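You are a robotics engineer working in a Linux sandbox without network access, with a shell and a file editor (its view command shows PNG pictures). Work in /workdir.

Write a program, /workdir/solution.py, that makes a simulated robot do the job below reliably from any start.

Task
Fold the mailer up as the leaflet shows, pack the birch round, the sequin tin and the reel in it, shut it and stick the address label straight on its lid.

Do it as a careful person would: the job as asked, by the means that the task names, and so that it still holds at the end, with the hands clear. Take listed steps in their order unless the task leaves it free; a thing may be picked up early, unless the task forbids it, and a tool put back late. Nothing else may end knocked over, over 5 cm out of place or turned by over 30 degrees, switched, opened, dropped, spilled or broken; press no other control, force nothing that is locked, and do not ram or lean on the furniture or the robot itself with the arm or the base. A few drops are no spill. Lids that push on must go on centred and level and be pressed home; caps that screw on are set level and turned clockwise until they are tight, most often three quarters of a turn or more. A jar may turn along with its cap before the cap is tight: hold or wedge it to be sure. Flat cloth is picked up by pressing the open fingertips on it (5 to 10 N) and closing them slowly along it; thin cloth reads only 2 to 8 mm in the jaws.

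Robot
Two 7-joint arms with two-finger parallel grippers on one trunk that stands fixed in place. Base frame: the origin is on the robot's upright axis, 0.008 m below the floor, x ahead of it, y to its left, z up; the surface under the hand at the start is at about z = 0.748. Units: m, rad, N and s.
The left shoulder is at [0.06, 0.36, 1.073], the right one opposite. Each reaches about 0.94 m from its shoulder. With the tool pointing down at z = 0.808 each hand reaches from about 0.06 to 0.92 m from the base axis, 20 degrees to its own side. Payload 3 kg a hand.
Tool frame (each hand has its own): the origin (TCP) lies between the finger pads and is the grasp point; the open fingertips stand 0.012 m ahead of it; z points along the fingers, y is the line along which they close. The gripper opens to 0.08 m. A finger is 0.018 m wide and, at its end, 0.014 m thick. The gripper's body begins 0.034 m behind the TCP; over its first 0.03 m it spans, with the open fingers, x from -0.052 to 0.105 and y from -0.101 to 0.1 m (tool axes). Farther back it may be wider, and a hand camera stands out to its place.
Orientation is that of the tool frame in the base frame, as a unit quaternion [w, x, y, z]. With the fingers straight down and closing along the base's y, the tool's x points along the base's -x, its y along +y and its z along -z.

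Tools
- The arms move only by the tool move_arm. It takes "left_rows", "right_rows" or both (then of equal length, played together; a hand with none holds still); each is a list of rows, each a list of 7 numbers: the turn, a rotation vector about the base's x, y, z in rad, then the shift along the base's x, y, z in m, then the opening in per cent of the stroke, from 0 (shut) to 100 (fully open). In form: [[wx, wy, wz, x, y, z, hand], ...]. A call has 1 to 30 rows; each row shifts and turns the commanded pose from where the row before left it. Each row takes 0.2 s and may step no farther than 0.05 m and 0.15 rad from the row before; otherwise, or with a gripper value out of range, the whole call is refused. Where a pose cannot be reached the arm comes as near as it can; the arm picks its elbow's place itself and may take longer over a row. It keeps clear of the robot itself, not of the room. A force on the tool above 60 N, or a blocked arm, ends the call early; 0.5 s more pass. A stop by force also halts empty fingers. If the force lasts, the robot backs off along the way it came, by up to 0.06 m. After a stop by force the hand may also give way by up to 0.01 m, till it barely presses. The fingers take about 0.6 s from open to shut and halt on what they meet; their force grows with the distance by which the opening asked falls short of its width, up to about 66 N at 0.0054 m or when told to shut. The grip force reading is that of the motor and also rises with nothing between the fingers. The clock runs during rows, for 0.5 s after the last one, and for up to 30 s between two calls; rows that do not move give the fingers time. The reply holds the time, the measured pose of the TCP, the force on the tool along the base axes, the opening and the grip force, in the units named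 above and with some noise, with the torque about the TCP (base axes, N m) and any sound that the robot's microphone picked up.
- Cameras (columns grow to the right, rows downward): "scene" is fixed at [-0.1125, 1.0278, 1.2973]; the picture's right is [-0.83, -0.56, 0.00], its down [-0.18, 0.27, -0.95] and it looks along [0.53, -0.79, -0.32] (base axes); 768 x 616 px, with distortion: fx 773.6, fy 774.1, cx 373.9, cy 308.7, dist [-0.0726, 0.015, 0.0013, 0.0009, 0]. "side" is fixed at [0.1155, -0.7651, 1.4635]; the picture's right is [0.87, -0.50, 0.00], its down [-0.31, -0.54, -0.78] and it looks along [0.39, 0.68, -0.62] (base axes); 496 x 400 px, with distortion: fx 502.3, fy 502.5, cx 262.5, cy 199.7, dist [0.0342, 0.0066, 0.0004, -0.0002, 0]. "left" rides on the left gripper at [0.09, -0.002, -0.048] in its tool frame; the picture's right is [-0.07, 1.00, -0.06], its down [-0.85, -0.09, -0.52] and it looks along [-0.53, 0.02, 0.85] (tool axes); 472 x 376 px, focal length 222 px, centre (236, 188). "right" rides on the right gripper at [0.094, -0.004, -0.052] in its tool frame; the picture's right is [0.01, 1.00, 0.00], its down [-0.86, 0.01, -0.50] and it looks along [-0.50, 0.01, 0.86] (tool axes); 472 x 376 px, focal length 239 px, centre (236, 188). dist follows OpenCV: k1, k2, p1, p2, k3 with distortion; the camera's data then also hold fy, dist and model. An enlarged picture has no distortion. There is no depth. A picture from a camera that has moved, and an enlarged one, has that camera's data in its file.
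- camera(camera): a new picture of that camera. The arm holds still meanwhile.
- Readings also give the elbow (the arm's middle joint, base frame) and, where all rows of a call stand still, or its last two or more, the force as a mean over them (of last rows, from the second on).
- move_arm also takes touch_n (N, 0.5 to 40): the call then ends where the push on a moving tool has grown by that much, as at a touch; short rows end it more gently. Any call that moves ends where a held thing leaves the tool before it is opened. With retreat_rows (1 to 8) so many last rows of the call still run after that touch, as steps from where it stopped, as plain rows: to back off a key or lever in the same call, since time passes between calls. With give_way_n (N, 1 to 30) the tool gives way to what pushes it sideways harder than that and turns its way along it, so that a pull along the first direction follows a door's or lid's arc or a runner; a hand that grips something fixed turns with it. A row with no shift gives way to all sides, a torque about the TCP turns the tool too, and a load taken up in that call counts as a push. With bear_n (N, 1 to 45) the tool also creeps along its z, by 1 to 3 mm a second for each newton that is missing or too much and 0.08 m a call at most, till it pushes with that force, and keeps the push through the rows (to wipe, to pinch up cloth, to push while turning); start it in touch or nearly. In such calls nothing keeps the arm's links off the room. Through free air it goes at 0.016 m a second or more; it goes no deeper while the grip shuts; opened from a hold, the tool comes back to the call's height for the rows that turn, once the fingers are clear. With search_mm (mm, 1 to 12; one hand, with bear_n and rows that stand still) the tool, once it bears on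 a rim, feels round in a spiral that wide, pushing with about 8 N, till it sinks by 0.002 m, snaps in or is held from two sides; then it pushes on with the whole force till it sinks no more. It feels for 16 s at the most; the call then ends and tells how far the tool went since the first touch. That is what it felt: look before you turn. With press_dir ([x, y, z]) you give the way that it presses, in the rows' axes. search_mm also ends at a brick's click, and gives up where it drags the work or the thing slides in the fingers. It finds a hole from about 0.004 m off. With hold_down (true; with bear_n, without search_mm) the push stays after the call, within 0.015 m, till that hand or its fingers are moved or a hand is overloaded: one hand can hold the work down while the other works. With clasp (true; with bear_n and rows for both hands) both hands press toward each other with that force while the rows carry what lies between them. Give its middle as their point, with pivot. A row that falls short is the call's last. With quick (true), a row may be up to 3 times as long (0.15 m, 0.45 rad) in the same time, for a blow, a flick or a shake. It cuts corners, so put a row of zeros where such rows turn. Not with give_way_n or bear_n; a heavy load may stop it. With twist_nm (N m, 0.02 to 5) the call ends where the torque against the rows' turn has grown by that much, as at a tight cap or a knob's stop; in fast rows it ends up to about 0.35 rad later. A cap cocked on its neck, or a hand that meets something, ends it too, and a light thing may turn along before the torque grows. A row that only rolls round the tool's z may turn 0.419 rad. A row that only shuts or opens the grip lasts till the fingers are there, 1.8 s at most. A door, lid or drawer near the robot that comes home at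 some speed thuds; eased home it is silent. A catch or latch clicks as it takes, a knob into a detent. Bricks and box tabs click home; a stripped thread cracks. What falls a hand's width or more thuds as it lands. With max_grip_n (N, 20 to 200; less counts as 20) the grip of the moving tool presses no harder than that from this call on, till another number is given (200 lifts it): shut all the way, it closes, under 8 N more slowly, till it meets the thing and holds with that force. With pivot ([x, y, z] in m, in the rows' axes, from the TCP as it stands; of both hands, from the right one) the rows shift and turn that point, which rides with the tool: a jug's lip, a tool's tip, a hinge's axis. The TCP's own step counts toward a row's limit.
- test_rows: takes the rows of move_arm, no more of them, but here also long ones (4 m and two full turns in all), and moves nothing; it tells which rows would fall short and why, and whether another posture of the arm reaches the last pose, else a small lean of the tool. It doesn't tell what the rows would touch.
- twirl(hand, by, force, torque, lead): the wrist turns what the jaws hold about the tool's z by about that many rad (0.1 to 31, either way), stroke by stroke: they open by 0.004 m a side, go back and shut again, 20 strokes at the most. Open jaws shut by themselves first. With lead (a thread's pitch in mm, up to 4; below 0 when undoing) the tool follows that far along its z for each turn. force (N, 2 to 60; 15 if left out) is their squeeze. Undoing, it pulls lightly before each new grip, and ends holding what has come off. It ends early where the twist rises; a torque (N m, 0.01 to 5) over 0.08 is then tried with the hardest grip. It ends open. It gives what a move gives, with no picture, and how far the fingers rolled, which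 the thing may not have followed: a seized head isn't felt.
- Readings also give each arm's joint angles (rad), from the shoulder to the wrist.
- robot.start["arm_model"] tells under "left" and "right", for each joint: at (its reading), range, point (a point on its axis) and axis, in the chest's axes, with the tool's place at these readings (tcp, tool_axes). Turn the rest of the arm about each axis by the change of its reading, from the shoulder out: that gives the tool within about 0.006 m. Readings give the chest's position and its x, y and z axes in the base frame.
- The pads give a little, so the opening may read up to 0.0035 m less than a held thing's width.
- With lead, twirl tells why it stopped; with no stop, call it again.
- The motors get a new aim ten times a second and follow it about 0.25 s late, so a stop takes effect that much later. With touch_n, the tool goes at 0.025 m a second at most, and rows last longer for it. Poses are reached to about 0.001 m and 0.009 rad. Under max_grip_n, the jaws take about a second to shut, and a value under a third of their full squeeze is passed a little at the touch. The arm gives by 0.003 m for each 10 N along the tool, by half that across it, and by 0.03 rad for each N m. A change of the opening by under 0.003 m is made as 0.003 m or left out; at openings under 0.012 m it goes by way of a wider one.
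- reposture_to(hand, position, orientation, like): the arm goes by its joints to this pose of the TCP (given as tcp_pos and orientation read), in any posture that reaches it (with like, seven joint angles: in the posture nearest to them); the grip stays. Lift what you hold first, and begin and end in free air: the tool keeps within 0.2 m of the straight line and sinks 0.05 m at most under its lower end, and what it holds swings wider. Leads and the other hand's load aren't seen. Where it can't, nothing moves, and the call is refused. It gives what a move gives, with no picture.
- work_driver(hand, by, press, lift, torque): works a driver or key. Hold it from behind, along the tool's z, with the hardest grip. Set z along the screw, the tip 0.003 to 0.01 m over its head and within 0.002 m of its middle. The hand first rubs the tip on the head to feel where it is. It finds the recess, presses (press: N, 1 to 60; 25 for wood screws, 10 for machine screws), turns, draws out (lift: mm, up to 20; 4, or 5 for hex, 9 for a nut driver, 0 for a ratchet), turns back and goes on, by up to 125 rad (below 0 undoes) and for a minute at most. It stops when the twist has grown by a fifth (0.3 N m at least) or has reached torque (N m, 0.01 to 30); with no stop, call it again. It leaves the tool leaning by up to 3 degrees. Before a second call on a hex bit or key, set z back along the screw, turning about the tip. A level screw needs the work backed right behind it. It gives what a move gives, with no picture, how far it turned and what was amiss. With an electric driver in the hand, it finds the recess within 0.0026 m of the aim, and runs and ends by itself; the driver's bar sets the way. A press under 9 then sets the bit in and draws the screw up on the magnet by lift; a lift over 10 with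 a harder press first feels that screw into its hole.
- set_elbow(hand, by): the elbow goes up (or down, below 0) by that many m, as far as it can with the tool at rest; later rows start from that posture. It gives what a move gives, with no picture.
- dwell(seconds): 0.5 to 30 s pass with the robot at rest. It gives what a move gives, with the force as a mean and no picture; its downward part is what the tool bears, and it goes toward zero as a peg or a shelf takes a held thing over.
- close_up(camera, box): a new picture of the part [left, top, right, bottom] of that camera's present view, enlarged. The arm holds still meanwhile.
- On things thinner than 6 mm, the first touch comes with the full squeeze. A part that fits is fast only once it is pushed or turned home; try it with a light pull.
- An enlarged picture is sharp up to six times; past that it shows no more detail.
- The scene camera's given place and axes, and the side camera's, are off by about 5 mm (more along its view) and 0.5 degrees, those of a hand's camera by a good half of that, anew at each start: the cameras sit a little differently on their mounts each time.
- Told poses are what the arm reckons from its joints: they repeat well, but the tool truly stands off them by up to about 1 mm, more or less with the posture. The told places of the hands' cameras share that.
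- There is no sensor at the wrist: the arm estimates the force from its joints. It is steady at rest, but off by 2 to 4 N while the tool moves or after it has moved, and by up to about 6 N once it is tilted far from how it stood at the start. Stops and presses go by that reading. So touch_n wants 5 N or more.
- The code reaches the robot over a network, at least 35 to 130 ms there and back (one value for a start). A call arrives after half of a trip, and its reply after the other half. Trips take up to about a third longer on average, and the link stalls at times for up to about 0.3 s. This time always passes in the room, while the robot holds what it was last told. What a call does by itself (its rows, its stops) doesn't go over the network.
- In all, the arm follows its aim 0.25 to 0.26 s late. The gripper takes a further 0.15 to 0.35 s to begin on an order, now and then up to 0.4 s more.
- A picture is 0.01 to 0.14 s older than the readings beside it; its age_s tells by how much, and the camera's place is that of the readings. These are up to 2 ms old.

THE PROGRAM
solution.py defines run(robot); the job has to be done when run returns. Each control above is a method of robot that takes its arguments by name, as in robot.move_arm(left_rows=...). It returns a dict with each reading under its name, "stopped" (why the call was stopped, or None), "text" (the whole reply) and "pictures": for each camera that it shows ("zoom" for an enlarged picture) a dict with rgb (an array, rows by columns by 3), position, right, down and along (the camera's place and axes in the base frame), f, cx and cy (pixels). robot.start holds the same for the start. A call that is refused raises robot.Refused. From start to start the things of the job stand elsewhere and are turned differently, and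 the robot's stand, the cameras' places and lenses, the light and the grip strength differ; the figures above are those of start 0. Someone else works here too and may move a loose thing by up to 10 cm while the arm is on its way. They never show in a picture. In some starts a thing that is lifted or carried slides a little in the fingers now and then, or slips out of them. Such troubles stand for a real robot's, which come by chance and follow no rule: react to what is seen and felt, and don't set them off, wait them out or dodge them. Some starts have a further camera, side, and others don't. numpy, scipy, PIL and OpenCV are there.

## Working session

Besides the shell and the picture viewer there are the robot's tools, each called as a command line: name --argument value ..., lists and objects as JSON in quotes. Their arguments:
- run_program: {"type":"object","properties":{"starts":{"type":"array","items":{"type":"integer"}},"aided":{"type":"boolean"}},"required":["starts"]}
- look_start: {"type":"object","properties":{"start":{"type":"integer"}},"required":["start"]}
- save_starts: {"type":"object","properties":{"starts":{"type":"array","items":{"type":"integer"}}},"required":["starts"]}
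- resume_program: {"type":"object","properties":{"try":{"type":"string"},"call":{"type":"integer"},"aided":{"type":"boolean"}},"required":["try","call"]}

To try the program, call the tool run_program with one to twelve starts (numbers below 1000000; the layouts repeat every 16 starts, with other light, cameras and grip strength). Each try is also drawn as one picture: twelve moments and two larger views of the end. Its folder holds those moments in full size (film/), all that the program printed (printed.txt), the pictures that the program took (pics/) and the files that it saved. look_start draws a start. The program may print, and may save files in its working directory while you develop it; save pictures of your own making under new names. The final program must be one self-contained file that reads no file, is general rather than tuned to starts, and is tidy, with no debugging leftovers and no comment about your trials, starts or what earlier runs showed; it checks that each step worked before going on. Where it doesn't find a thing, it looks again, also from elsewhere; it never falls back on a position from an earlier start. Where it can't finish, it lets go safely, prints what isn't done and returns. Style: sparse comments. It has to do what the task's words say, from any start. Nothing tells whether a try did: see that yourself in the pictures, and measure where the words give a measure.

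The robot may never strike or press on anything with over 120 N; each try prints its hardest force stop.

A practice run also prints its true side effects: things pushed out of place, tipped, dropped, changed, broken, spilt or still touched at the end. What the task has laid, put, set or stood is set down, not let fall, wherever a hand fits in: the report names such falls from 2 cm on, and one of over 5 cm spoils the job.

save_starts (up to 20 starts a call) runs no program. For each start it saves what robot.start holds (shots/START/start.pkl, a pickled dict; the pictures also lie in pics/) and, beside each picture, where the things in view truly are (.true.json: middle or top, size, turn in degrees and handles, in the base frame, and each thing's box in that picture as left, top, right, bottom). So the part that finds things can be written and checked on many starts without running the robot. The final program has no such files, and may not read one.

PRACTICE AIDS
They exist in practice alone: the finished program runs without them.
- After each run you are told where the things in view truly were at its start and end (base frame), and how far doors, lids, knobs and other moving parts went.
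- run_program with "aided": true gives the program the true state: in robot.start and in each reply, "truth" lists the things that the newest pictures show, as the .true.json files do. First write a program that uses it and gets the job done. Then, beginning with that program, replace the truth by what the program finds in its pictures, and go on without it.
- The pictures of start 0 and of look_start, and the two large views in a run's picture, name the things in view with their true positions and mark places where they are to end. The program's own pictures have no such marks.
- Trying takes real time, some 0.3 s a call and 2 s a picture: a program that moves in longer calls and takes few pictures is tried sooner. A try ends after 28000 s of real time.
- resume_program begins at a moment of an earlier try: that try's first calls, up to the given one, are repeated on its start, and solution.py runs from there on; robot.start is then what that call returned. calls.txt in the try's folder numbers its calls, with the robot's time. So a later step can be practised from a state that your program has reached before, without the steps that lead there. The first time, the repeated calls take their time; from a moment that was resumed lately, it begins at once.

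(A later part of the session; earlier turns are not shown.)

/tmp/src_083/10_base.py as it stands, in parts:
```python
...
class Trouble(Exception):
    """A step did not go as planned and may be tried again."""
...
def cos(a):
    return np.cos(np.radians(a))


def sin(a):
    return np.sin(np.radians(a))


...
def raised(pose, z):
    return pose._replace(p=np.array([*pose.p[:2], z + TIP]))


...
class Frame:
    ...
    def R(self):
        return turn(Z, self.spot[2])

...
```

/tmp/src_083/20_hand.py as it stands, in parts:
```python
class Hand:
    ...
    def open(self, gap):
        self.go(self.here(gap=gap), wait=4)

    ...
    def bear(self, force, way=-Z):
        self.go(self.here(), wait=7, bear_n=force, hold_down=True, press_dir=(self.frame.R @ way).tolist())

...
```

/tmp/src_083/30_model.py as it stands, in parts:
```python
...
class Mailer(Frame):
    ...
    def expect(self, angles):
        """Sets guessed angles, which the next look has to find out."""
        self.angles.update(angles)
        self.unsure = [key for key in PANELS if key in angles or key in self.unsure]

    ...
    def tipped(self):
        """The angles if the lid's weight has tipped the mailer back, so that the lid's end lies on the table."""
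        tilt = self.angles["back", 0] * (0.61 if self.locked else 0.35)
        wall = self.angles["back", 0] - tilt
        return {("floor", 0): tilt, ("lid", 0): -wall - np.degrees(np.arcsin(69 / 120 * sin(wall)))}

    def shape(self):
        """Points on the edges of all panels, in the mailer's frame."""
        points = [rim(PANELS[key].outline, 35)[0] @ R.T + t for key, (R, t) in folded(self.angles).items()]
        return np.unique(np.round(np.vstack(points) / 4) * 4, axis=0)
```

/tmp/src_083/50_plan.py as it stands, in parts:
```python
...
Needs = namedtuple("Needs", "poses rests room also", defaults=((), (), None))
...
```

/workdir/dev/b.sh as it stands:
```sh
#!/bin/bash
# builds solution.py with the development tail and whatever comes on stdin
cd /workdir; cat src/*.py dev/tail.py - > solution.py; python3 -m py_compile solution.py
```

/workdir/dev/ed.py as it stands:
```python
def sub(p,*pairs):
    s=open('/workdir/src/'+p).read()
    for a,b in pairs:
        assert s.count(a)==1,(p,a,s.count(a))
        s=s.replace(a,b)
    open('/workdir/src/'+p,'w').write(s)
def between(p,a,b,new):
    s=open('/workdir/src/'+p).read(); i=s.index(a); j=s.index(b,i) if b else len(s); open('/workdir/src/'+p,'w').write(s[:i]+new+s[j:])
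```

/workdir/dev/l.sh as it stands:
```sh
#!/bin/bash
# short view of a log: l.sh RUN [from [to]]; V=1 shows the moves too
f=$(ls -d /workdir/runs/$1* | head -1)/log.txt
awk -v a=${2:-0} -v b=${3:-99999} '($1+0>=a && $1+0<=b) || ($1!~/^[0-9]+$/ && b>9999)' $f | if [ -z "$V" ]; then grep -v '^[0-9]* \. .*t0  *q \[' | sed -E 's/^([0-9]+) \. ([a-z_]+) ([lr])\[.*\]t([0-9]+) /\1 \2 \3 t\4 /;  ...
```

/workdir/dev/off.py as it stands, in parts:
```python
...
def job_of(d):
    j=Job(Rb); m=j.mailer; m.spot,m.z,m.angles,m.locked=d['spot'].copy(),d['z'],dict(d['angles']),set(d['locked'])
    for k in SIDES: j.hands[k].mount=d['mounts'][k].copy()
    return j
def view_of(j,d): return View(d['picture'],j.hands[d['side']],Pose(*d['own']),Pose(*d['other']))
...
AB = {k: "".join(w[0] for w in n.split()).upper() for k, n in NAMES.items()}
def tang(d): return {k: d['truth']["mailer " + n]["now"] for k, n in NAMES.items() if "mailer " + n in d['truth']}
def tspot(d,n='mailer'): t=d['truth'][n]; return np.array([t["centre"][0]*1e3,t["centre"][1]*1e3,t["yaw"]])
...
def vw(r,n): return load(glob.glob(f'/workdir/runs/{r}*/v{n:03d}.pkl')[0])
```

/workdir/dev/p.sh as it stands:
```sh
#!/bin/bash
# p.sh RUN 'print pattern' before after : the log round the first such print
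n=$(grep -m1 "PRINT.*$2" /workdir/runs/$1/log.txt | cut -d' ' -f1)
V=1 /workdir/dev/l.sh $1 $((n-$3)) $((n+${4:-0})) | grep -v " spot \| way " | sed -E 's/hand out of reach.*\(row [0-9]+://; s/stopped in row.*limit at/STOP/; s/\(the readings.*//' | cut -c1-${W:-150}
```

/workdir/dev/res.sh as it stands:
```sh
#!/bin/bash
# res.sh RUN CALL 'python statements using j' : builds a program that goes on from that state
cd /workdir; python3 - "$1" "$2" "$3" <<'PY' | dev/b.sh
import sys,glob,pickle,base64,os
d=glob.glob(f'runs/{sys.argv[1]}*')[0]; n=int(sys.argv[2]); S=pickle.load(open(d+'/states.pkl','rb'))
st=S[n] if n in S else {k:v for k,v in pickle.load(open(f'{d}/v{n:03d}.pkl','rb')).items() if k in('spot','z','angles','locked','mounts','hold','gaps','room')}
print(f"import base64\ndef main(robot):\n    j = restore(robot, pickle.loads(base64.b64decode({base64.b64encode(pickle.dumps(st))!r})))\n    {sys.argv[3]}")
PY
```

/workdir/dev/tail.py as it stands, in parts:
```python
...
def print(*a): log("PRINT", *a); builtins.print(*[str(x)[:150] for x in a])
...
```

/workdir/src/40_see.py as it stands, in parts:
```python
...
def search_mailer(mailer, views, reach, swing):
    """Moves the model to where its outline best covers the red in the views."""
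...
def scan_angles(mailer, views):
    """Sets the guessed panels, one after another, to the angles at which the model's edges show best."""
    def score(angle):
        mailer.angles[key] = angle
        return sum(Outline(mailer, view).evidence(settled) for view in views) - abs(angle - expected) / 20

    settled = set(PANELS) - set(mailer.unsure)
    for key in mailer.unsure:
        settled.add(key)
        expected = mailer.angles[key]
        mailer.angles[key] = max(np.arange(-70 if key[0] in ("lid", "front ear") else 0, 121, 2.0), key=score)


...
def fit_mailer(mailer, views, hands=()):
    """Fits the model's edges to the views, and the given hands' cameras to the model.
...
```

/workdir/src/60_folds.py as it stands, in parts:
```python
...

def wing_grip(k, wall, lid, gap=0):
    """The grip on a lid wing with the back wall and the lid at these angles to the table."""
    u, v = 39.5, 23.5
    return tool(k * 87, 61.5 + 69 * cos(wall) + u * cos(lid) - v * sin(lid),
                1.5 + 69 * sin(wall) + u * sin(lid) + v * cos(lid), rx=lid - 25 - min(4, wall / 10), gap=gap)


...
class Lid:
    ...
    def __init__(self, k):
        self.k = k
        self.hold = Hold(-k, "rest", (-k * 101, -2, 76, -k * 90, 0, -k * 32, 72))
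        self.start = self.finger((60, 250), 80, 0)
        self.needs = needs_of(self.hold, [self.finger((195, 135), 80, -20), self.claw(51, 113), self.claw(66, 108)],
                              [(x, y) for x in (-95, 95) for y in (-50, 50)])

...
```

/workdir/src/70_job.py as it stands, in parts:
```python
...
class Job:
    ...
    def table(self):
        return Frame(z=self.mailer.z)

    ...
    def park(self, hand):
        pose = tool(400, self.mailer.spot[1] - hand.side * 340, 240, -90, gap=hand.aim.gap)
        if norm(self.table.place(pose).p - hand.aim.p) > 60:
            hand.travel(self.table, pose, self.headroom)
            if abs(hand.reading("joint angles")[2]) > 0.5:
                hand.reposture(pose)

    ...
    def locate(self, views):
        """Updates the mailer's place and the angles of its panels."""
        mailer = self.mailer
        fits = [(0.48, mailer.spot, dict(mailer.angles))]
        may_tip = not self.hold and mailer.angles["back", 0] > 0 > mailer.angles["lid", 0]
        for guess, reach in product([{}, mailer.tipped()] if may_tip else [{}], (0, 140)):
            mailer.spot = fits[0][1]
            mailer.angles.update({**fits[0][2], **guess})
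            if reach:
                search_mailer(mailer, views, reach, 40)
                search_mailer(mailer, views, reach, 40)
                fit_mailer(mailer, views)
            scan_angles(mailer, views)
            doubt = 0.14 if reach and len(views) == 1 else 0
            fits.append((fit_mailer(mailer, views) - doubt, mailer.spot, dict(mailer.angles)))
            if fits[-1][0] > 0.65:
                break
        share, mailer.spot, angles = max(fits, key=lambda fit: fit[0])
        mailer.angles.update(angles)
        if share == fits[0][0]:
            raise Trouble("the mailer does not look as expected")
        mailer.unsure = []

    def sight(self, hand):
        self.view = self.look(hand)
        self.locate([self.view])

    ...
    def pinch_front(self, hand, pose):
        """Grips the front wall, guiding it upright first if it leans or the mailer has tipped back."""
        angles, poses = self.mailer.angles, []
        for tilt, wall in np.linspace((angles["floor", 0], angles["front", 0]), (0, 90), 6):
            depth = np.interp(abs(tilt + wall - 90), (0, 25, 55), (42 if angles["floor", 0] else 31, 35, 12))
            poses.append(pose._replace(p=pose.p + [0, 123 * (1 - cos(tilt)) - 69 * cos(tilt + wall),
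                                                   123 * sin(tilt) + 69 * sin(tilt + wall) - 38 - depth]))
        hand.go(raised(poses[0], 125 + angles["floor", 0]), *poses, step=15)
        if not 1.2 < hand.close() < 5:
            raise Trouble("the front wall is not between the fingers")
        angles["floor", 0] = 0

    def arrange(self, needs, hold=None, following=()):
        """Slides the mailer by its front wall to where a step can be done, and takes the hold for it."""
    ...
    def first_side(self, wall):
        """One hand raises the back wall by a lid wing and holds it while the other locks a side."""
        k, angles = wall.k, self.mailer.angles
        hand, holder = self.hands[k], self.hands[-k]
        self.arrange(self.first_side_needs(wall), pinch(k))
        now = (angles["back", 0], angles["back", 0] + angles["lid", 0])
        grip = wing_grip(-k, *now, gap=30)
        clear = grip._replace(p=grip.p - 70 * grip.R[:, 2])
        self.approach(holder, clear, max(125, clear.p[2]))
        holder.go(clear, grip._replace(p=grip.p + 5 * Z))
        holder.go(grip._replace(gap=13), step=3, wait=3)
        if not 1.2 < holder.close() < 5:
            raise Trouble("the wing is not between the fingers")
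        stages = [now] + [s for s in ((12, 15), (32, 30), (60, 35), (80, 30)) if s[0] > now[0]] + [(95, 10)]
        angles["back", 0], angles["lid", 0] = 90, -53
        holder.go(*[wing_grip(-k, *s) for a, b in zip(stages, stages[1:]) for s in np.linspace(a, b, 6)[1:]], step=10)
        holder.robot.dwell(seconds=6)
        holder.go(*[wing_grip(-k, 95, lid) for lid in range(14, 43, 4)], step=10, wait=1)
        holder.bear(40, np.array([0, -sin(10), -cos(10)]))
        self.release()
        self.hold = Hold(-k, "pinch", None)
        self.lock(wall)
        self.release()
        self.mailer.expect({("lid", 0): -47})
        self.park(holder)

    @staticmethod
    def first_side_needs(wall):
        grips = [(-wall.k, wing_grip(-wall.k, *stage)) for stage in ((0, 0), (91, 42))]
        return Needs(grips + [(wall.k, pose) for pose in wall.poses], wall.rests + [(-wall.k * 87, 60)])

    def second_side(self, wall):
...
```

```bash
cd /workdir && V=1 dev/l.sh 086_start142 219 330 | grep -v " spot \| way \|approach" | cut -c1-140 | awk '!/travel|rise/ || /=/' | head -70; echo; V=1 dev/l.sh 086_start132 221 228 | cut -c1-140
```

```text
219 . first_side l[-87.2 169.6 29.7] F[0 0 -2] w29.7 M[459 20 -90]t0
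220 . first_side l[-86.9 170.2 25.4] F[0 0 -2] w12.7 M[459 20 -90]t0
221 . close l[-86.9 170.2 25.4] F[0 -1 0] w2.7 M[459 20 -90]t0
222 . first_side l[-88.7 93.7 102.2] F[-2 6 -3] w2.7 M[454 20 -89]t1 BW=87 L=-80 LLW=90
224 . first_side l[-87.5 70.2 115.4] F[0 3 1] w2.7 M[456 20 -89]t0 BW=92 L=-53
225 . bear l[-87.4 71.5 111.7] F[-8 7 38] w3.0 M[456 20 -89]t0
226 . loosen r[60.3 -62. 38.1] F[0 -1 -1] w30.0 M[455 20 -89]t0
227 . rise r[60.4 -61.8 128.2] F[0 -1 -1] w30.0 M[449 17 -89]t0 L=-62
228 . rise r[60.1 -62.2 238.5] F[0 -1 -1] w30.0 M[380 20 -90]t1 BW=52 L=-49
231 fit 0.08 err [79.2 2.4 1.3] BW:90/51 L:-53/-49 LLW:93/89
231 fit 0.25 err [204. 36.2 -75.4] BW:90/51 L:-53/-49 LLW:93/89
231 fit 0.23 err [203.1 38. -76.1] BW:90/51 L:-53/-49 LLW:93/89
231 PRINT locking the first side wall: the mailer does not look as expected
233 . loosen r[250.6 -11.5 124.3] F[0 0 -1] w15.1 M[379 21 -90]t1
236 . loosen l[-87.5 62.8 77.4] F[0 0 -1] w17.8 M[381 21 -90]t15 BW=45
241 . reposture r[400.5 -319.6 240.1] F[-1 1 1] w15.1 M[381 21 -90]t15
247 fit 0.16 err [75.3 0.1 -0.9] BW:0/45
247 fit 0.56 err [-1.2 0.5 0.3] FW:97/90 BW:30/45
247 fit 0.68 err [-1.4 0.8 0.2] FW:103/90 BW:30/45 RFE:89/86
249 fit 0.58 err [3.7 2.1 0.3] FW:103/90 BW:30/45 LFE:94/87 RFE:89/86
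249 fit 0.62 err [3.7 2.2 0.3] FW:103/90 BW:30/45 LFE:94/87 RFE:89/86
249 fit 0.66 err [3.7 2.1 0.3] FW:103/90 BW:31/45 LFE:94/87 RFE:89/86
249 fit 0.64 err [-1.3 3.9 0.1] FW:102/90 BW:34/45 LFE:94/87 RFE:90/86
249 fit 0.64 err [-1.6 3.8 0.1] FW:103/90 BW:35/45 LFE:94/87 RFE:89/86
249 fit 0.73 err [-1.9 3.1 0.1] FW:103/90 BW:37/45 LFE:94/87 RFE:89/86
251 . pinch_front r[61.1 -61.2 27.1] F[0 2 -1] w50.0 M[379 21 -90]t0
252 . close r[60.7 -61.4 27.2] F[-1 -1 1] w2.7 M[380 21 -90]t0
253 . slide r[398.3 -50.1 27. ] F[0 -1 1] w2.7 M[460 6 -89]t0 BW=42
254 . travel l[-87.3 186.7 140.5] F[0 0 -4] w30.2 M[460 6 -90]t0 L=-47
255 fit 0.71 err [-2.7 2.8 -0.3] FW:102/90 L:-34/-47 LFE:94/87 RFE:90/86
257 . first_side l[-87. 157.1 71.5] F[-1 0 -3] w30.2 M[460 6 -90]t0
258 . first_side l[-87.1 156.8 66.3] F[-1 -1 -2] w13.2 M[460 6 -90]t0
259 . close l[-87.1 157. 66.5] F[-2 0 -2] w2.7 M[460 6 -90]t0
260 . first_side l[-87.5 92.6 101.8] F[-3 5 -3] w3.0 M[457 6 -89]t2 BW=92 L=-90
262 . first_side l[-87.9 71.7 115.8] F[-3 5 0] w2.7 M[456 7 -89]t1 L=-57
263 . bear l[-87.5 73.7 110.8] F[-11 11 38] w3.0 M[455 6 -89]t0
264 . loosen r[60.3 -61. 26.8] F[6 -9 5] w31.1 M[441 3 -88]t0 L=-79
265 . rise r[59.1 -59.2 124.9] F[0 -1 -1] w30.2 M[394 5 -89]t40 BW=88 L=-45 ROW=3
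266 . rise r[59.6 -58.6 239.6] F[1 1 -1] w30.0 M[380 8 -90]t3 BW=49 L=-49
269 fit 0.08 err [72.4 1.3 0.1] BW:89/49 L:-53/-49
269 fit 0.27 err [205.6 37.9 -76.6] BW:90/49 L:-53/-49
269 fit 0.25 err [204.6 40.6 -77.5] BW:90/49 L:-53/-49
269 PRINT locking the first side wall: the mailer does not look as expected
271 . loosen r[250.8 -12.2 125.3] F[-1 -1 0] w15.1 M[380 8 -90]t3
274 . loosen l[-86.5 62.7 76.2] F[0 1 -1] w17.8 M[382 8 -90]t14 BW=45
275 . rise l[-86.7 62. 240.6] F[-1 0 0] w17.8 M[382 8 -90]t14 ROW=0
284 fit 0.14 err [76.3 5.8 -0.2] FW:104/91 BW:6/45 LIW:48/44 RFE:90/86
284 fit 0.51 err [-1.3 0.8 -0.2] FW:103/91 BW:30/45 RFE:90/86
284 fit 0.66 err [-1.4 0.7 -0.2] FW:103/91 BW:31/45 RFE:91/86
286 fit 0.63 err [2.8 2.2 0.1] FW:103/91 BW:31/45 LFE:94/87 RFE:91/86
286 fit 0.64 err [2.9 2.4 -0. ] FW:104/91 BW:31/45 LFE:94/87 RFE:91/86
286 fit 0.68 err [2.9 2.2 0. ] FW:110/91 BW:30/45 LFE:94/87 RFE:91/86
286 fit 0.60 err [-1.4 4.2 -0.3] FW:103/91 BW:34/45 LFE:94/87 RFE:90/86
286 fit 0.64 err [-1.5 4. -0.3] FW:103/91 BW:35/45 LFE:94/87 RFE:90/86
286 fit 0.68 err [-1.7 3.5 -0.3] FW:104/91 BW:36/45 LFE:94/87 RFE:90/86
288 . pinch_front r[60.5 -61.6 38.1] F[-1 1 0] w49.7 M[381 8 -90]t0
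289 . close r[60.6 -61.6 38.2] F[-1 1 0] w2.7 M[385 7 -90]t0
290 . slide r[398.2 -50.4 38.1] F[0 1 1] w2.7 M[460 7 -90]t0
293 . loosen l[-104.9 195.6 136.9] F[0 0 -3] w45.1 M[460 7 -90]t0
297 . loosen r[61.1 -61.3 38.5] F[-1 0 0] w17.8 M[460 7 -90]t0 BW=42
307 fit 0.72 err [-0.2 1.1 -0.1] FW:102/89 RFE:89/86
310 fit 0.67 err [-0.4 1.9 -0.2] FW:102/89 LFE:93/87
312 . pinch_front r[61. -61.6 37.3] F[-1 1 -1] w50.0 M[460 7 -90]t0
313 . close r[61. -61.5 37.3] F[0 0 0] w2.7 M[460 7 -90]t0
314 . slide r[496.5 -35. 37.1] F[-1 0 1] w2.7 M[541 38 -75]t0
317 fit 0.77 err [-0.8 2. 0.1] FW:102/90 LFE:92/87
319 . first_side l[-86.8 156.5 71.2] F[0 1 -2] w30.2 M[541 38 -75]t0
320 . first_side l[-87.3 156.3 65.6] F[0 1 -2] w13.2 M[541 38 -75]t0
321 . close l[-87.2 156.3 65.6] F[0 1 -3] w2.7 M[540 38 -75]t0
322 . first_side l[-87.6 91.4 101.4] F[-3 4 1] w2.7 M[537 38 -74]t0 BW=91 L=-83

221 . approach r[87.3 199.8 126.7] F[-1 2 0] w30.0 M[451 -20 -90]t0
222 . first_side r[86.9 170.2 30.5] F[0 1 2] w30.0 M[451 -20 -90]t0
223 . first_side r[87.1 169.9 25.7] F[1 1 4] w12.9 M[451 -20 -90]t0
224 . close r[87. 169.8 25.7] F[0 1 3] w3.0 M[451 -21 -90]t0 RLW=90
225 . first_side r[89.2 97. 106.9] F[3 11 11] w3.0 M[444 -21 -91]t0 BW=72 L=-54
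227 . first_side r[86.9 70.3 115.9] F[3 6 3] w3.0 M[447 -20 -90]t0 BW=78 L=-29
228 . bear r[87.1 70.2 95.8] F[3 14 15] w3.0 M[447 -20 -91]t0 BW=48 L=20
```

```bash
cd /workdir && V=1 dev/l.sh 086_start138 386 431 | grep -v " spot \| way \|approach" | cut -c1-140 | awk '!/travel|rise/ || /=/' | head -24; for s in 131 128; do dev/p.sh 086_start$s "not stay shut" 1 25 | grep -E "fit|lid"; done
```

```text
386 . bear r[99.8 -1.6 70. ] F[1 -8 37] w71.7 M[452 -9 -95]t0
388 fit 0.85 err [-0.2 0.8 -0.1] 
390 . shut l[-9.1 134.6 149.2] F[-1 0 1] w79.8 M[452 -9 -95]t0 L=-55 TF=78
391 . shut l[-7.6 -29.6 162. ] F[-4 -5 31] w80.3 M[444 -4 -90]t0 L=35 TF=55
391 PRINT shutting the lid: the lid jams
393 . loosen l[-8. -29.6 166.5] F[1 4 9] w80.3 M[444 -4 -90]t0 L=26
394 . rise l[-9. -33.7 229.5] F[-1 0 0] w79.8 M[439 -2 -88]t1 L=6 stopped in row 3 (left hand): the held thing left the tool; the commanded 
396 . loosen r[101.5 -0.7 71.7] F[0 -2 0] w79.8 M[439 -2 -88]t0
406 fit 0.43 err [9.6 -4.5 -5.3] L:37/6 TF:6/54
406 fit 0.31 err [41. 14.2 26.5] L:88/6 TF:90/54
406 fit 0.30 err [41.1 14.2 26.5] L:30/6 TF:93/54
406 PRINT shutting the lid: the mailer does not look as expected
416 fit 0.40 err [12. -5.7 -7.7] L:39/6 TF:0/54
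416 fit 0.21 err [48.8 6.2 20.4] L:88/6 TF:90/54
416 fit 0.23 err [47.3 6.8 21.8] L:23/6 TF:64/54
416 PRINT shutting the lid: the mailer does not look as expected
426 fit 0.38 err [9.7 -6. -7. ] L:39/6 TF:0/54 RLW:88/91
426 fit 0.29 err [69.5 3.2 0.5] L:87/6 TF:90/54
426 fit 0.30 err [70.4 4. 0. ] L:84/6 TF:87/54
426 PRINT shutting the lid: the mailer does not look as expected
426 PRINT Gave up at shutting the lid. Not done: shut the lid, stick the label on.
431 end cpu 117
365 fit 0.88 err [0.5 -1.2 0.4] TF:66/62
365 PRINT shutting the lid: the lid does not stay shut
379 fit 0.92 err [-0.2 0.5 0.4] 
382 fit 0.77 err [1.1 0.9 0.1] 
387 fit 0.81 err [0.1 1. -0.3] 
395 fit 0.86 err [1.3 -0.6 -0.4] TF:71/63
395 PRINT shutting the lid: the lid does not stay shut
407 fit 0.91 err [0.8 0.7 -0.4] 
412 fit 0.92 err [2.1 -0.8 0.1] 
416 . slide l[429.1 71.7 38.9] F[1 0 0] w2.7 M[490 12 -90]t0
```

```bash
cd /workdir && for s in 131 128; do grep -E "fit.* L:" runs/086_start$s/log.txt | head -5 | cut -c1-130; done; V=1 dev/l.sh 086_start131 361 366 | cut -c1-130;  V=1 Q=1 dev/l.sh 086_start142 290 293 | cut -c1-330; grep -c -E "fit.* L:[0-9]+/-" runs/08[36]*/log.txt | grep -v :0
```

```text
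250   fit 0.80 err [ 1.2  0.9 -0.1] L:-53/-56 RLW:92/89
259   fit 0.88 err [-0.4 -2.1  0.5] L:103/-49
261   fit 0.60 err [-0.7 -2.   0.6] L:103/-49
261   fit 0.09 err [ 52.1 -28.9  41.3] L:103/-49
261   fit 0.12 err [ 55.1 -27.1  41.5] L:103/-49
294   fit 0.80 err [-0.8 -0.9  0.6] L:99/-50
322   fit 0.74 err [ 0.8 -0.1 -0.5] L:104/-49 TF:67/63
337   fit 0.73 err [ 1.3  0.4 -0.4] L:110/-49
343   fit 0.90 err [ 1.  -0.5 -0.5] L:110/-49 TF:73/63
346   fit 0.93 err [ 0.9 -0.3 -0.5] L:110/-49 TF:73/63
361 fit 0.86 err [0.2 -0.1 0.3] L:113/-48 TF:70/62
362 . approach l[0.1 13.6 134.6] F[-1 0 0] w79.8 M[451 32 -95]t0
362 discs | s1.00 r22 sequ [-0.6 -1.2 0.4] | s1.00 r23 reel [0. -0.4 1.5] | s1.00 r25 birc [0.4 -0. -0.3]
362 == shutting the lid cpu 91
362 spot [451.2 31.9 -94.7] 0.01 stay
362 spot [451.2 31.9 -94.7] 0.01 stay
363 . rise l[0.1 13.8 150. ] F[0 1 0] w79.8 M[451 32 -95]t0
364 . travel l[-69.8 60.3 199.5] F[0 0 1] w79.8 M[451 32 -95]t0
365 fit 0.88 err [0.5 -1.2 0.4] TF:66/62
365 PRINT shutting the lid: the lid does not stay shut
290 . slide r[398.2 -50.4 38.1] F[0 1 1] w2.7 M[460 7 -90]t0 q [0.4 0.4 0.3 2.6 0.1 0.1 -1. ]
291 . travel l[-104.9 195.4 136.7] F[0 0 -3] w30.0 M[460 7 -90]t0 left hand out of reach, approached as far as the arm can: row 10 (row 10: the arm is stretched; short by 0.029 m and 0.052 rad) q [0.4 1.2 -0.2 0.6 0.4 2.1 0.3]
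291 PRINT locking the first side wall: it found no way there; nothing moved
293 . loosen l[-104.9 195.6 136.9] F[0 0 -3] w45.1 M[460 7 -90]t0 q [0.4 1.2 -0.2 0.6 0.4 2.1 0.3]
runs/083_start116/log.txt:2
runs/086_start128/log.txt:9
runs/086_start131/log.txt:14
runs/086_start132/log.txt:1
```

```bash
cd /workdir && cat > /tmp/e.py <<'E'
exec(open('dev/ed.py').read())
sub('40_see.py',
('''        mailer.angles[key] = max(np.arange(-70 if key[0] in ("lid", "front ear") else 0, 121, 2.0), key=score)
''','''        low, high = {"lid": (-70, min(expected + 55, 94)), "front ear": (-70, 121)}.get(key[0], (0, 121))
        mailer.angles[key] = max(np.arange(low, high, 2.0), key=score)
'''))
sub('30_model.py',
('''    def shape(self):''','''    def guesses(self, held):
        """Other ways in which it may stand than the expected one."""
        if ("lid", 0) in self.unsure and self.angles["lid", 0] > 30:
            return [{("lid", 0): angle, ("flap", 0): 58} for angle in (50, 5, -45)]
        return [self.tipped()] if not held and self.angles["back", 0] > 0 > self.angles["lid", 0] else []

    def shape(self):'''))
sub('60_folds.py',
('''def wing_grip(k, wall, lid, gap=0):
    """The grip on a lid wing with the back wall and the lid at these angles to the table."""
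    u, v = 39.5, 23.5
''','''def wing_grip(k, wall, lid, gap=0, back=0):
    """The grip on a lid wing with the back wall and the lid at these angles to the table."""
    u, v = 31 + back * sin(25), 24 + back * cos(25)
'''),
('''(-k * 101, -2, 76, -k * 90, 0, -k * 32, 72)''','''(-k * 102, -2, 76, -k * 90, 0, -k * 37, 72)'''))
sub('70_job.py',
('''        may_tip = not self.hold and mailer.angles["back", 0] > 0 > mailer.angles["lid", 0]
        for guess, reach in product([{}, mailer.tipped()] if may_tip else [{}], (0, 140)):
''','''        for reach, guess in product((0, 140), [{}, *mailer.guesses(self.hold)]):
'''),
('''        angles["floor", 0] = 0

''','''        if angles["floor", 0]:
            angles["floor", 0] = 0
            self.mailer.expect({("lid", 0): -45} if self.mailer.locked else
                               {("front", 0): 90, ("back", 0): 43, ("lid", 0): -45})

'''),
('''        now = (angles["back", 0], angles["back", 0] + angles["lid", 0])
        grip = wing_grip(-k, *now, gap=30)
        clear = grip._replace(p=grip.p - 70 * grip.R[:, 2])
''','''        now = self.slopes
        grip, clear = (wing_grip(-k, *now, 30, back) for back in (0, 58))
'''),
('''holder.bear(40, np.array([0, -sin(10), -cos(10)]))''','''holder.bear(30, np.array([0, -sin(5), -cos(5)]))'''),
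('''        self.mailer.expect({("lid", 0): -47})
        self.park(holder)

    @staticmethod
    def first_side_needs(wall):
        grips = [(-wall.k, wing_grip(-wall.k, *stage)) for stage in ((0, 0), (91, 42))]
        return Needs(grips + [(wall.k, pose) for pose in wall.poses], wall.rests + [(-wall.k * 87, 60)])
''','''        angles["lid", 0] = -49
        self.park(holder)

    @property
    def slopes(self):
        return np.cumsum([self.mailer.angles["back", 0], self.mailer.angles["lid", 0]])

    def first_side_needs(self, wall):
        grips = raised(wing_grip(-wall.k, *self.slopes, back=58), 125), wing_grip(-wall.k, 91, 42)
        return Needs([(-wall.k, pose) for pose in grips] + [(wall.k, pose) for pose in wall.poses],
                     wall.rests + [(-wall.k * 87, 60)])
'''))
E
python3 /tmp/e.py; grep -m1 "== locking the first" runs/086_start142/log.txt runs/086_start132/log.txt; grep -m1 "== shutting" runs/086_start138/log.txt runs/086_start133/log.txt; cat > /tmp/a.py <<'E'
exec(open('dev/off.py').read())
def t(r,ns,uns):
    D=[vw(r,n) for n in ns]; j=job_of(D[-1]); j.mailer.unsure=uns; t0=time.time()
    try: j.locate([view_of(j,d) for d in D])
    except Trouble as e: print(e)
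    A=tang(D[-1]); print(r,ns,j.mailer.spot-tspot(D[-1]),round(j.mailer.angles['floor',0]),{AB[k]:(round(j.mailer.angles[k]),round(a)) for k,a in A.items() if abs(j.mailer.angles[k]-a)>3},round(time.time()-t0))
print([f[-7:-4] for f in sorted(glob.glob('runs/086_start138/v4*'))],[f[-7:-4] for f in sorted(glob.glob('runs/086_start142/v2[3-9]*'))])
t('086_start138',(403,406),[('lid',0),('flap',0)])
t('086_start142',(244,247),[('back',0),('lid',0)])
E
python3 /tmp/a.py
```

```text
runs/086_start142/log.txt:206 == locking the first side wall cpu 55
runs/086_start132/log.txt:208 == locking the first side wall cpu 55
runs/086_start138/log.txt:375 == shutting the lid cpu 87
runs/086_start133/log.txt:425 == shutting the lid cpu 77
['403', '406', '413', '416', '423', '426'] ['231', '244', '247', '249', '255', '269', '281', '284', '286']
086_start138 (403, 406) [-0.   0.6  0.5] 0 {} 17
086_start142 (244, 247) [-1.4  0.8  0.2] 0 {'FW': (103, 90), 'BW': (30, 45), 'LFE': (94, 87), 'RFE': (89, 86)} 6
```

```bash
cd /workdir && cat > /tmp/e.py <<'E'
exec(open('dev/ed.py').read())
between('70_job.py','    def locate(self, views):','    def sight(self','''    def locate(self, views):
        """Updates the mailer's place and the angles of its panels."""
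        mailer, guesses = self.mailer, [{}, *self.mailer.guesses(self.hold)]
        expected = best = (0.48, mailer.spot, dict(mailer.angles))
        for reach, guess in product((0, 140), guesses):
            if best[0] > (0.78 if guess else 0.65):
                break
            mailer.spot = expected[1]
            mailer.angles.update({**expected[2], **guess})
            if reach:
                search_mailer(mailer, views, reach, 40)
                search_mailer(mailer, views, reach, 40)
                fit_mailer(mailer, views)
            scan_angles(mailer, views)
            share = fit_mailer(mailer, views) - (0.14 if reach and len(views) == 1 else 0)
            if share > best[0]:
                best = share, mailer.spot, dict(mailer.angles)
        mailer.spot = best[1]
        mailer.angles.update(best[2])
        if best is expected:
            raise Trouble("the mailer does not look as expected")
        mailer.unsure = []

''')
E
python3 /tmp/e.py; sed -i "s/^t('086_start138.*/t('086_start142',(281,284),[('back',0),('lid',0)])/" /tmp/a.py; python3 /tmp/a.py; dev/res.sh 086_start142 206 "$(cat dev/sides.txt | sed 's/; j.attempt("second.*//')"
```

```text
['403', '406', '413', '416', '423', '426'] ['231', '244', '247', '249', '255', '269', '281', '284', '286']
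086_start142 (281, 284) [-1.6  0.6 -0.2] 15 {'FW': (106, 91), 'LFE': (90, 87)} 9
086_start142 (244, 247) [-2.   0.6  0.2] 15 {} 9
```

resume_program --try "086_start142" --call 205 --aided true

```text
start 142: the program ran to its end; ended at 640 s after 47 calls; force stops 0; side effects: none; picture: runs/087_start142/film.png
truly, at the start (base frame, m): mailer middle [0.52, 0.005, 0.734], turned -56.0 degrees; birch round middle [0.539, 0.375, 0.749], turned -55.0 degrees; mailer inside top [0.523, 0.007, 0.735], turned -56.0 degrees; sequin tin middle [0.596, 0.394, 0.749], turned 178.0 degrees; reel middle [0.451, 0.315, 0.749], turned 38.0 degrees; address label middle [0.511, -0.43, 0.807], turned -84.0 degrees; mailer right outer wall middle [0.594, -0.105, 0.734], turned to 0.0 degrees (shut 90.0, open 0.0); mailer right wall top middle [0.615, -0.137, 0.734], turned to 0.0 degrees (shut 90.0, open 0.0); mailer right front ear middle [0.509, -0.15, 0.734], turned to -0.0 degrees (shut 90.0, open 0.0); mailer right inner wall middle [0.636, -0.168, 0.734], turned to 0.0 degrees (shut 90.0, open 0.0); mailer right back ear middle [0.666, -0.044, 0.734], turned to 0.0 degrees (shut 90.0, open 0.0); mailer left inner wall middle [0.404, 0.178, 0.734], turned to 0.0 degrees (shut 90.0, open 0.0); mailer front wall middle [0.44, -0.048, 0.734], turned to 0.0 degrees (shut 90.0, open 0.0); mailer left wall top middle [0.424, 0.147, 0.734], turned to 0.0 degrees (shut 90.0, open 0.0); goods board middle [0.537, 0.356, 0.737], turned -49.0 degrees; mailer back wall middle [0.599, 0.059, 0.734], turned to -0.0 degrees (shut 90.0, open 0.0)
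truly, at the end (base frame, m): mailer middle [0.448, 0.02, 0.734], turned -90.0 degrees; birch round middle [0.539, 0.375, 0.749], turned -55.0 degrees; mailer inside top [0.452, 0.02, 0.735], turned -90.0 degrees; sequin tin middle [0.596, 0.394, 0.749], turned 178.0 degrees; reel middle [0.451, 0.315, 0.749], turned 38.0 degrees; address label middle [0.511, -0.43, 0.807], turned -84.0 degrees; mailer right wall top middle [0.448, -0.076, 0.803], turned to 89.6 degrees (shut 90.0, open 0.0); mailer right lid wing middle [0.538, -0.066, 0.862], turned to 92.7 degrees (shut 90.0, open 0.0); mailer right inner wall middle [0.448, -0.072, 0.769], turned to 89.8 degrees (shut 90.0, open 0.0); mailer right outer wall middle [0.448, -0.079, 0.769], turned to 89.6 degrees (shut 90.0, open 0.0); mailer right front ear middle [0.414, -0.075, 0.767], turned to 89.5 degrees (shut 90.0, open 0.0); mailer right back ear middle [0.482, -0.076, 0.767], turned to 89.6 degrees (shut 90.0, open 0.0); mailer lid middle [0.555, 0.019, 0.842], turned to -49.0 degrees (shut 90.0, open 0.0); mailer front wall middle [0.386, 0.02, 0.768], turned to 89.2 degrees (shut 90.0, open 0.0); mailer back wall middle [0.51, 0.019, 0.768], turned to 90.1 degrees (shut 90.0, open 0.0); mailer tuck flap middle [0.593, 0.019, 0.912], turned to 62.7 degrees (shut 90.0, open 0.0)
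truly, parts that move: mailer right outer wall turns from 90 (shut) to 0 (open) degrees: 0 at the start, 0 to 90.5 on the way, 89.6 at the end; mailer right wall top turns from 90 (shut) to 0 (open) degrees: 0 at the start, 0 to 90.9 on the way, 89.6 at the end; mailer right front ear turns from 90 (shut) to 0 (open) degrees: -0 at the start, -51.7 to 146.1 on the way, 89.5 at the end; mailer right inner wall turns from 90 (shut) to 0 (open) degrees: 0 at the start, 0 to 129.9 on the way, 89.8 at the end; mailer right back ear turns from 90 (shut) to 0 (open) degrees: 0 at the start, 0 to 143.6 on the way, 89.6 at the end; mailer left inner wall turns from 90 (shut) to 0 (open) degrees: 0 at the start, 0 to 80.5 on the way, 45.1 at the end; mailer front wall turns from 90 (shut) to 0 (open) degrees: 0 at the start, 0 to 153 on the way, 89.2 at the end; mailer left wall top turns from 90 (shut) to 0 (open) degrees: 0 at the start, -0.2 to 12.8 on the way, 1.2 at the end
```

```bash
cd /workdir && V=1 dev/l.sh 087_start142 9 90| grep -v "travel\|approach" | cut -c1-150
```

```text
9 . close r[61.2 -61.4 38.3] F[-1 0 -1] w2.7 M[460 20 -90]t0
11 fit 0.83 err [-0.7 1. 0.1] 
13 . first_side l[-86.8 162.2 30.3] F[1 1 -2] w29.7 M[460 20 -90]t0
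14 . first_side l[-86.9 162.1 25.9] F[1 1 0] w12.7 M[459 20 -90]t0
15 . close l[-87. 162.5 26. ] F[1 1 0] w2.7 M[459 20 -90]t0
16 . first_side l[-88.5 84.8 100.7] F[-2 5 -2] w2.7 M[455 20 -89]t0 BW=89 L=-80
18 . first_side l[-88. 64.1 110.3] F[-2 2 1] w2.7 M[457 20 -89]t0 BW=92 L=-53 LLW=89
19 . bear l[-87.2 65.1 110.2] F[-6 0 31] w3.0 M[457 20 -89]t0
20 . loosen r[60.1 -62.1 38.3] F[0 -1 0] w30.0 M[457 20 -90]t0
21 . rise r[60.6 -61.2 128.1] F[-1 -1 -1] w30.0 M[457 20 -90]t0
22 . rise r[60.4 -61.4 238.3] F[-1 -1 0] w30.0 M[456 20 -90]t0
25 fit 0.84 err [-0.9 -0.4 0.8] 
27 . sweep r[251.6 -12.2 23.5] F[-1 -2 1] w0.0 M[456 20 -90]t0
28 . sweep r[106.2 -12.3 100. ] F[3 0 -1] w0.0 M[455 20 -91]t0 RBE=88 ROW=54 RWT=10 RIW=81
30 . sweep r[218.1 -13. 94.3] F[-2 0 0] w0.0 M[454 20 -91]t0 ROW=27 RWT=1 RIW=46
31 . roll r[234.8 -12.4 97.4] F[-1 1 -1] w32.1 M[454 20 -91]t0
32 . roll r[99.4 -12.1 76.6] F[5 1 3] w31.6 M[454 20 -91]t0 RFE=90 RLW=141 ROW=90 RWT=9 RIW=62
33 . squeeze r[91.3 -11.9 34.5] F[-7 -1 7] w16.5 M[454 19 -91]t0 RWT=37 RIW=130
34 . squeeze r[95.1 -11.6 33.5] F[-3 2 -1] w8.9 M[454 19 -91]t0 RWT=56 RIW=123
35 . lock r[102. -12.6 32.2] F[-8 3 -3] w19.2 M[453 16 -90]t0
36 . lock r[102.5 -12. 28.4] F[-7 -6 30] w18.4 M[454 16 -90]t0 RWT=70 RIW=110
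37 . lock r[102.2 -11.9 26.2] F[-7 -6 30] w18.1 M[454 16 -90]t0 RWT=91 RIW=89 heard: click, click
38 . lock r[99.3 -12.4 33. ] F[2 -1 -1] w17.8 M[454 16 -90]t0
39 . lock r[95. -12.4 26.5] F[2 -2 2] w15.1 M[453 16 -90]t0
40 . loosen r[94.3 -12.3 26.8] F[1 0 0] w20.5 M[453 16 -90]t0
41 . rise r[94.9 -12.5 125.1] F[0 0 -1] w20.5 M[453 16 -90]t0 RLW=93
42 fit 0.89 err [0.1 -0.2 0.5] LLW:92/89
43 . loosen l[-91.1 68.6 108.4] F[0 1 3] w30.0 M[448 20 -90]t0
44 . rise l[-91.4 68.5 198.1] F[1 -1 -2] w30.0 M[448 20 -90]t0 L=-49
45 . rise l[520.6 108.3 242.2] F[0 1 -2] w30.0 M[448 20 -90]t0
47 end cpu 7
```

```bash
cd /workdir && dev/res.sh 083_start116 208 "$(cat dev/sides.txt | sed 's/; j.attempt("second.*//')"
```

```text
(no output)
```

resume_program --try "083_start116" --call 207 --aided true

```text
start 116: the program ran to its end; ended at 648 s after 47 calls; force stops 0; side effects: none; picture: runs/088_start116/film.png
truly, at the start (base frame, m): mailer middle [0.448, -0.058, 0.734], turned -92.0 degrees; birch round middle [0.649, 0.358, 0.749], turned -47.0 degrees; mailer inside top [0.452, -0.058, 0.736], turned -92.0 degrees; sequin tin middle [0.57, 0.342, 0.75], turned -123.0 degrees; reel middle [0.507, 0.307, 0.75], turned 167.0 degrees; address label middle [0.462, -0.363, 0.808], turned -97.0 degrees; mailer back wall middle [0.544, -0.061, 0.734], turned to -0.0 degrees (shut 90.0, open 0.0); mailer lid middle [0.638, -0.064, 0.734], turned to -0.0 degrees (shut 90.0, open 0.0); mailer right back ear middle [0.538, -0.183, 0.734], turned to 0.0 degrees (shut 90.0, open 0.0); mailer right lid wing middle [0.635, -0.177, 0.734], turned to 0.0 degrees (shut 90.0, open 0.0); mailer right outer wall middle [0.443, -0.19, 0.734], turned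 to 0.0 degrees (shut 90.0, open 0.0); mailer left back ear middle [0.547, 0.062, 0.734], turned to 0.0 degrees (shut 90.0, open 0.0); mailer tuck flap middle [0.729, -0.067, 0.734], turned to -0.0 degrees (shut 90.0, open 0.0); mailer left lid wing middle [0.642, 0.049, 0.734], turned to 0.0 degrees (shut 90.0, open 0.0); goods board middle [0.588, 0.319, 0.737], turned 117.0 degrees; mailer right wall top middle [0.442, -0.228, 0.734], turned to 0.0 degrees (shut 90.0, open 0.0)
truly, at the end (base frame, m): mailer middle [0.439, -0.02, 0.734], turned -90.0 degrees; birch round middle [0.649, 0.358, 0.749], turned -47.0 degrees; mailer inside top [0.443, -0.02, 0.736], turned -90.0 degrees; sequin tin middle [0.57, 0.342, 0.75], turned -123.0 degrees; reel middle [0.507, 0.307, 0.75], turned 167.0 degrees; address label middle [0.462, -0.363, 0.808], turned -97.0 degrees; mailer left wall top middle [0.438, 0.075, 0.804], turned to 88.5 degrees (shut 90.0, open 0.0); mailer left lid wing middle [0.531, 0.066, 0.861], turned to 93.1 degrees (shut 90.0, open 0.0); mailer left inner wall middle [0.438, 0.071, 0.77], turned to 90.9 degrees (shut 90.0, open 0.0); mailer left outer wall middle [0.438, 0.078, 0.769], turned to 89.6 degrees (shut 90.0, open 0.0); mailer left front ear middle [0.403, 0.075, 0.768], turned to 89.5 degrees (shut 90.0, open 0.0); mailer left back ear middle [0.472, 0.075, 0.768], turned to 89.5 degrees (shut 90.0, open 0.0); mailer front wall middle [0.377, -0.021, 0.769], turned to 88.9 degrees (shut 90.0, open 0.0); mailer lid middle [0.548, -0.019, 0.841], turned to -50.4 degrees (shut 90.0, open 0.0); mailer back wall middle [0.501, -0.02, 0.769], turned to 89.3 degrees (shut 90.0, open 0.0); mailer tuck flap middle [0.588, -0.019, 0.909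], turned to 63.0 degrees (shut 90.0, open 0.0)
truly, parts that move: mailer back wall turns from 90 (shut) to 0 (open) degrees: -0 at the start, -0 to 92.2 on the way, 89.3 at the end; mailer lid turns from 90 (shut) to 0 (open) degrees: -0 at the start, -84.1 to 0.7 on the way, -50.4 at the end; mailer right back ear turns from 90 (shut) to 0 (open) degrees: 0 at the start, 0 to 146.3 on the way, 86.4 at the end; mailer right lid wing turns from 90 (shut) to 0 (open) degrees: 0 at the start, 0 to 156.7 on the way, 89.7 at the end; mailer right outer wall turns from 90 (shut) to 0 (open) degrees: 0 at the start, 0 to 6.1 on the way, 0.2 at the end; mailer left back ear turns from 90 (shut) to 0 (open) degrees: 0 at the start, 0 to 145.7 on the way, 89.5 at the end; mailer tuck flap turns from 90 (shut) to 0 (open) degrees: -0 at the start, -0 to 108.8 on the way, 63 at the end; mailer left lid wing turns from 90 (shut) to 0 (open) degrees: 0 at the start, 0 to 157 on the way, 93.1 at the end
```

```bash
cd /workdir && V=1 dev/l.sh 088_start116 14 90| grep -v "travel\|approach" | cut -c1-150 | head -24;  dev/res.sh 086_start132 208 "$(cat dev/sides.txt | sed 's/; j.attempt("second.*//')"
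```

```text
14 . first_side r[87.2 161.9 31. ] F[-1 0 0] w29.7 M[450 -20 -90]t0
15 . first_side r[87.3 162.4 26.7] F[-1 -1 2] w12.7 M[450 -20 -90]t0
16 . close r[87. 162.8 26.8] F[-1 -1 2] w2.7 M[450 -20 -90]t0 RLW=90
17 . first_side r[87.8 84.7 101.4] F[1 3 3] w2.7 M[446 -20 -91]t1 BW=89 L=-82
19 . first_side r[87.4 63.9 110.7] F[1 3 1] w2.7 M[448 -20 -90]t0 BW=92 L=-53
20 . bear r[86.1 64.6 110.8] F[5 1 31] w2.7 M[448 -19 -90]t0
21 . loosen l[-61.4 -62. 38.5] F[-3 0 0] w29.7 M[447 -19 -90]t0
22 . rise l[-61.7 -61.9 128.3] F[-1 0 1] w29.7 M[447 -19 -90]t0
23 . rise l[-61.3 -61.7 239.7] F[0 0 0] w29.7 M[447 -19 -90]t0
26 fit 0.70 err [-1.3 0.4 0.1] RWT:0/3
28 . sweep l[-250.6 -12.2 24.1] F[-1 -1 1] w0.0 M[447 -18 -90]t0
29 . sweep l[-105.4 -12.6 100.9] F[-4 1 2] w0.0 M[446 -19 -89]t0 LLW=99 LOW=57 LWT=10 LIW=77
31 . sweep l[-216.9 -12.1 95.4] F[-3 -1 2] w0.0 M[446 -18 -89]t0 LOW=28 LWT=1 LIW=44
32 . roll l[-233.8 -12.1 98.5] F[-1 1 3] w32.1 M[446 -18 -89]t0
33 . roll l[-98.9 -12.1 76.9] F[-5 0 4] w31.8 M[445 -18 -90]t0 LFE=90 LBE=90 LLW=95 LOW=90 LWT=9 LIW=62
34 . squeeze l[-91. -12.4 35.9] F[1 0 6] w16.7 M[444 -18 -90]t0 LWT=37 LIW=129
35 . squeeze l[-94.3 -12.5 35.2] F[0 1 6] w8.7 M[444 -18 -90]t0 LWT=59 LIW=121
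36 . lock l[-102.4 -12.3 33. ] F[5 2 2] w18.1 M[444 -14 -90]t0
37 . lock l[-102.9 -11.7 25.9] F[3 -4 29] w17.6 M[444 -13 -91]t0 BW=89 L=-50 LWT=90 LIW=90 heard: click, click
38 . lock l[-98.8 -12.9 34.6] F[-2 0 1] w17.6 M[444 -14 -91]t0
39 . lock l[-94.1 -11.9 26. ] F[-3 -1 3] w15.3 M[443 -16 -90]t0
40 . loosen l[-93.5 -12.3 26.8] F[-3 -1 0] w20.0 M[443 -16 -90]t0
41 . rise l[-93.2 -12.3 124.9] F[-2 0 0] w20.0 M[443 -16 -90]t0
42 fit 0.73 err [-0. 1.6 -0. ] 
```

resume_program --try "086_start132" --call 207 --aided true

```text
start 132: the program ran to its end; ended at 657 s after 56 calls; force stops 0; side effects: none; picture: runs/089_start132/film.png
truly, at the start (base frame, m): mailer middle [0.448, -0.058, 0.734], turned -92.0 degrees; birch round middle [0.649, 0.358, 0.749], turned -47.0 degrees; mailer inside top [0.452, -0.058, 0.736], turned -92.0 degrees; sequin tin middle [0.57, 0.342, 0.75], turned -123.0 degrees; reel middle [0.507, 0.307, 0.75], turned 167.0 degrees; address label middle [0.462, -0.363, 0.808], turned -97.0 degrees; mailer left inner wall middle [0.455, 0.15, 0.734], turned to 0.0 degrees (shut 90.0, open 0.0); goods board middle [0.588, 0.319, 0.737], turned 117.0 degrees; mailer right lid wing middle [0.635, -0.177, 0.734], turned to 0.0 degrees (shut 90.0, open 0.0); mailer left wall top middle [0.454, 0.113, 0.734], turned to 0.0 degrees (shut 90.0, open 0.0); mailer right back ear middle [0.538, -0.183, 0.734], turned to 0.0 degrees (shut 90.0, open 0.0); mailer left outer wall middle [0.452, 0.075, 0.734], turned to 0.0 degrees (shut 90.0, open 0.0); mailer lid middle [0.638, -0.064, 0.734], turned to -0.0 degrees (shut 90.0, open 0.0); mailer left back ear middle [0.547, 0.062, 0.734], turned to 0.0 degrees (shut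 90.0, open 0.0); mailer tuck flap middle [0.729, -0.067, 0.734], turned to -0.0 degrees (shut 90.0, open 0.0); label feeder middle [0.487, -0.367, 0.77], turned -97.0 degrees
truly, at the end (base frame, m): mailer middle [0.429, -0.02, 0.734], turned -90.0 degrees; birch round middle [0.649, 0.358, 0.749], turned -47.0 degrees; mailer inside top [0.433, -0.019, 0.736], turned -90.0 degrees; sequin tin middle [0.57, 0.342, 0.75], turned -123.0 degrees; reel middle [0.507, 0.307, 0.75], turned 167.0 degrees; address label middle [0.462, -0.363, 0.808], turned -97.0 degrees; mailer left wall top middle [0.428, 0.076, 0.804], turned to 89.5 degrees (shut 90.0, open 0.0); mailer left lid wing middle [0.519, 0.067, 0.863], turned to 92.9 degrees (shut 90.0, open 0.0); mailer left inner wall middle [0.428, 0.072, 0.77], turned to 89.9 degrees (shut 90.0, open 0.0); mailer left outer wall middle [0.428, 0.079, 0.769], turned to 89.6 degrees (shut 90.0, open 0.0); mailer left back ear middle [0.462, 0.076, 0.768], turned to 89.5 degrees (shut 90.0, open 0.0); mailer left front ear middle [0.394, 0.075, 0.768], turned to 89.5 degrees (shut 90.0, open 0.0); mailer lid middle [0.536, -0.019, 0.843], turned to -48.4 degrees (shut 90.0, open 0.0); mailer back wall middle [0.491, -0.019, 0.769], turned to 89.8 degrees (shut 90.0, open 0.0); mailer front wall middle [0.368, -0.02, 0.769], turned to 89.8 degrees (shut 90.0, open 0.0); mailer tuck flap middle [0.573, -0.018, 0.913], turned to 62.8 degrees (shut 90.0, open 0.0)
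truly, parts that move: mailer left inner wall turns from 90 (shut) to 0 (open) degrees: 0 at the start, 0 to 135.3 on the way, 89.9 at the end; mailer right lid wing turns from 90 (shut) to 0 (open) degrees: 0 at the start, 0 to 155.8 on the way, 89.9 at the end; mailer left wall top turns from 90 (shut) to 0 (open) degrees: 0 at the start, -0.1 to 90.7 on the way, 89.5 at the end; mailer right back ear turns from 90 (shut) to 0 (open) degrees: 0 at the start, 0 to 143.7 on the way, 84.6 at the end; mailer left outer wall turns from 90 (shut) to 0 (open) degrees: 0 at the start, 0 to 90.5 on the way, 89.6 at the end; mailer lid turns from 90 (shut) to 0 (open) degrees: -0 at the start, -80.9 to 0.9 on the way, -48.4 at the end; mailer left back ear turns from 90 (shut) to 0 (open) degrees: 0 at the start, 0 to 144.6 on the way, 89.5 at the end; mailer tuck flap turns from 90 (shut) to 0 (open) degrees: -0 at the start, -0 to 108.7 on the way, 62.8 at the end
```

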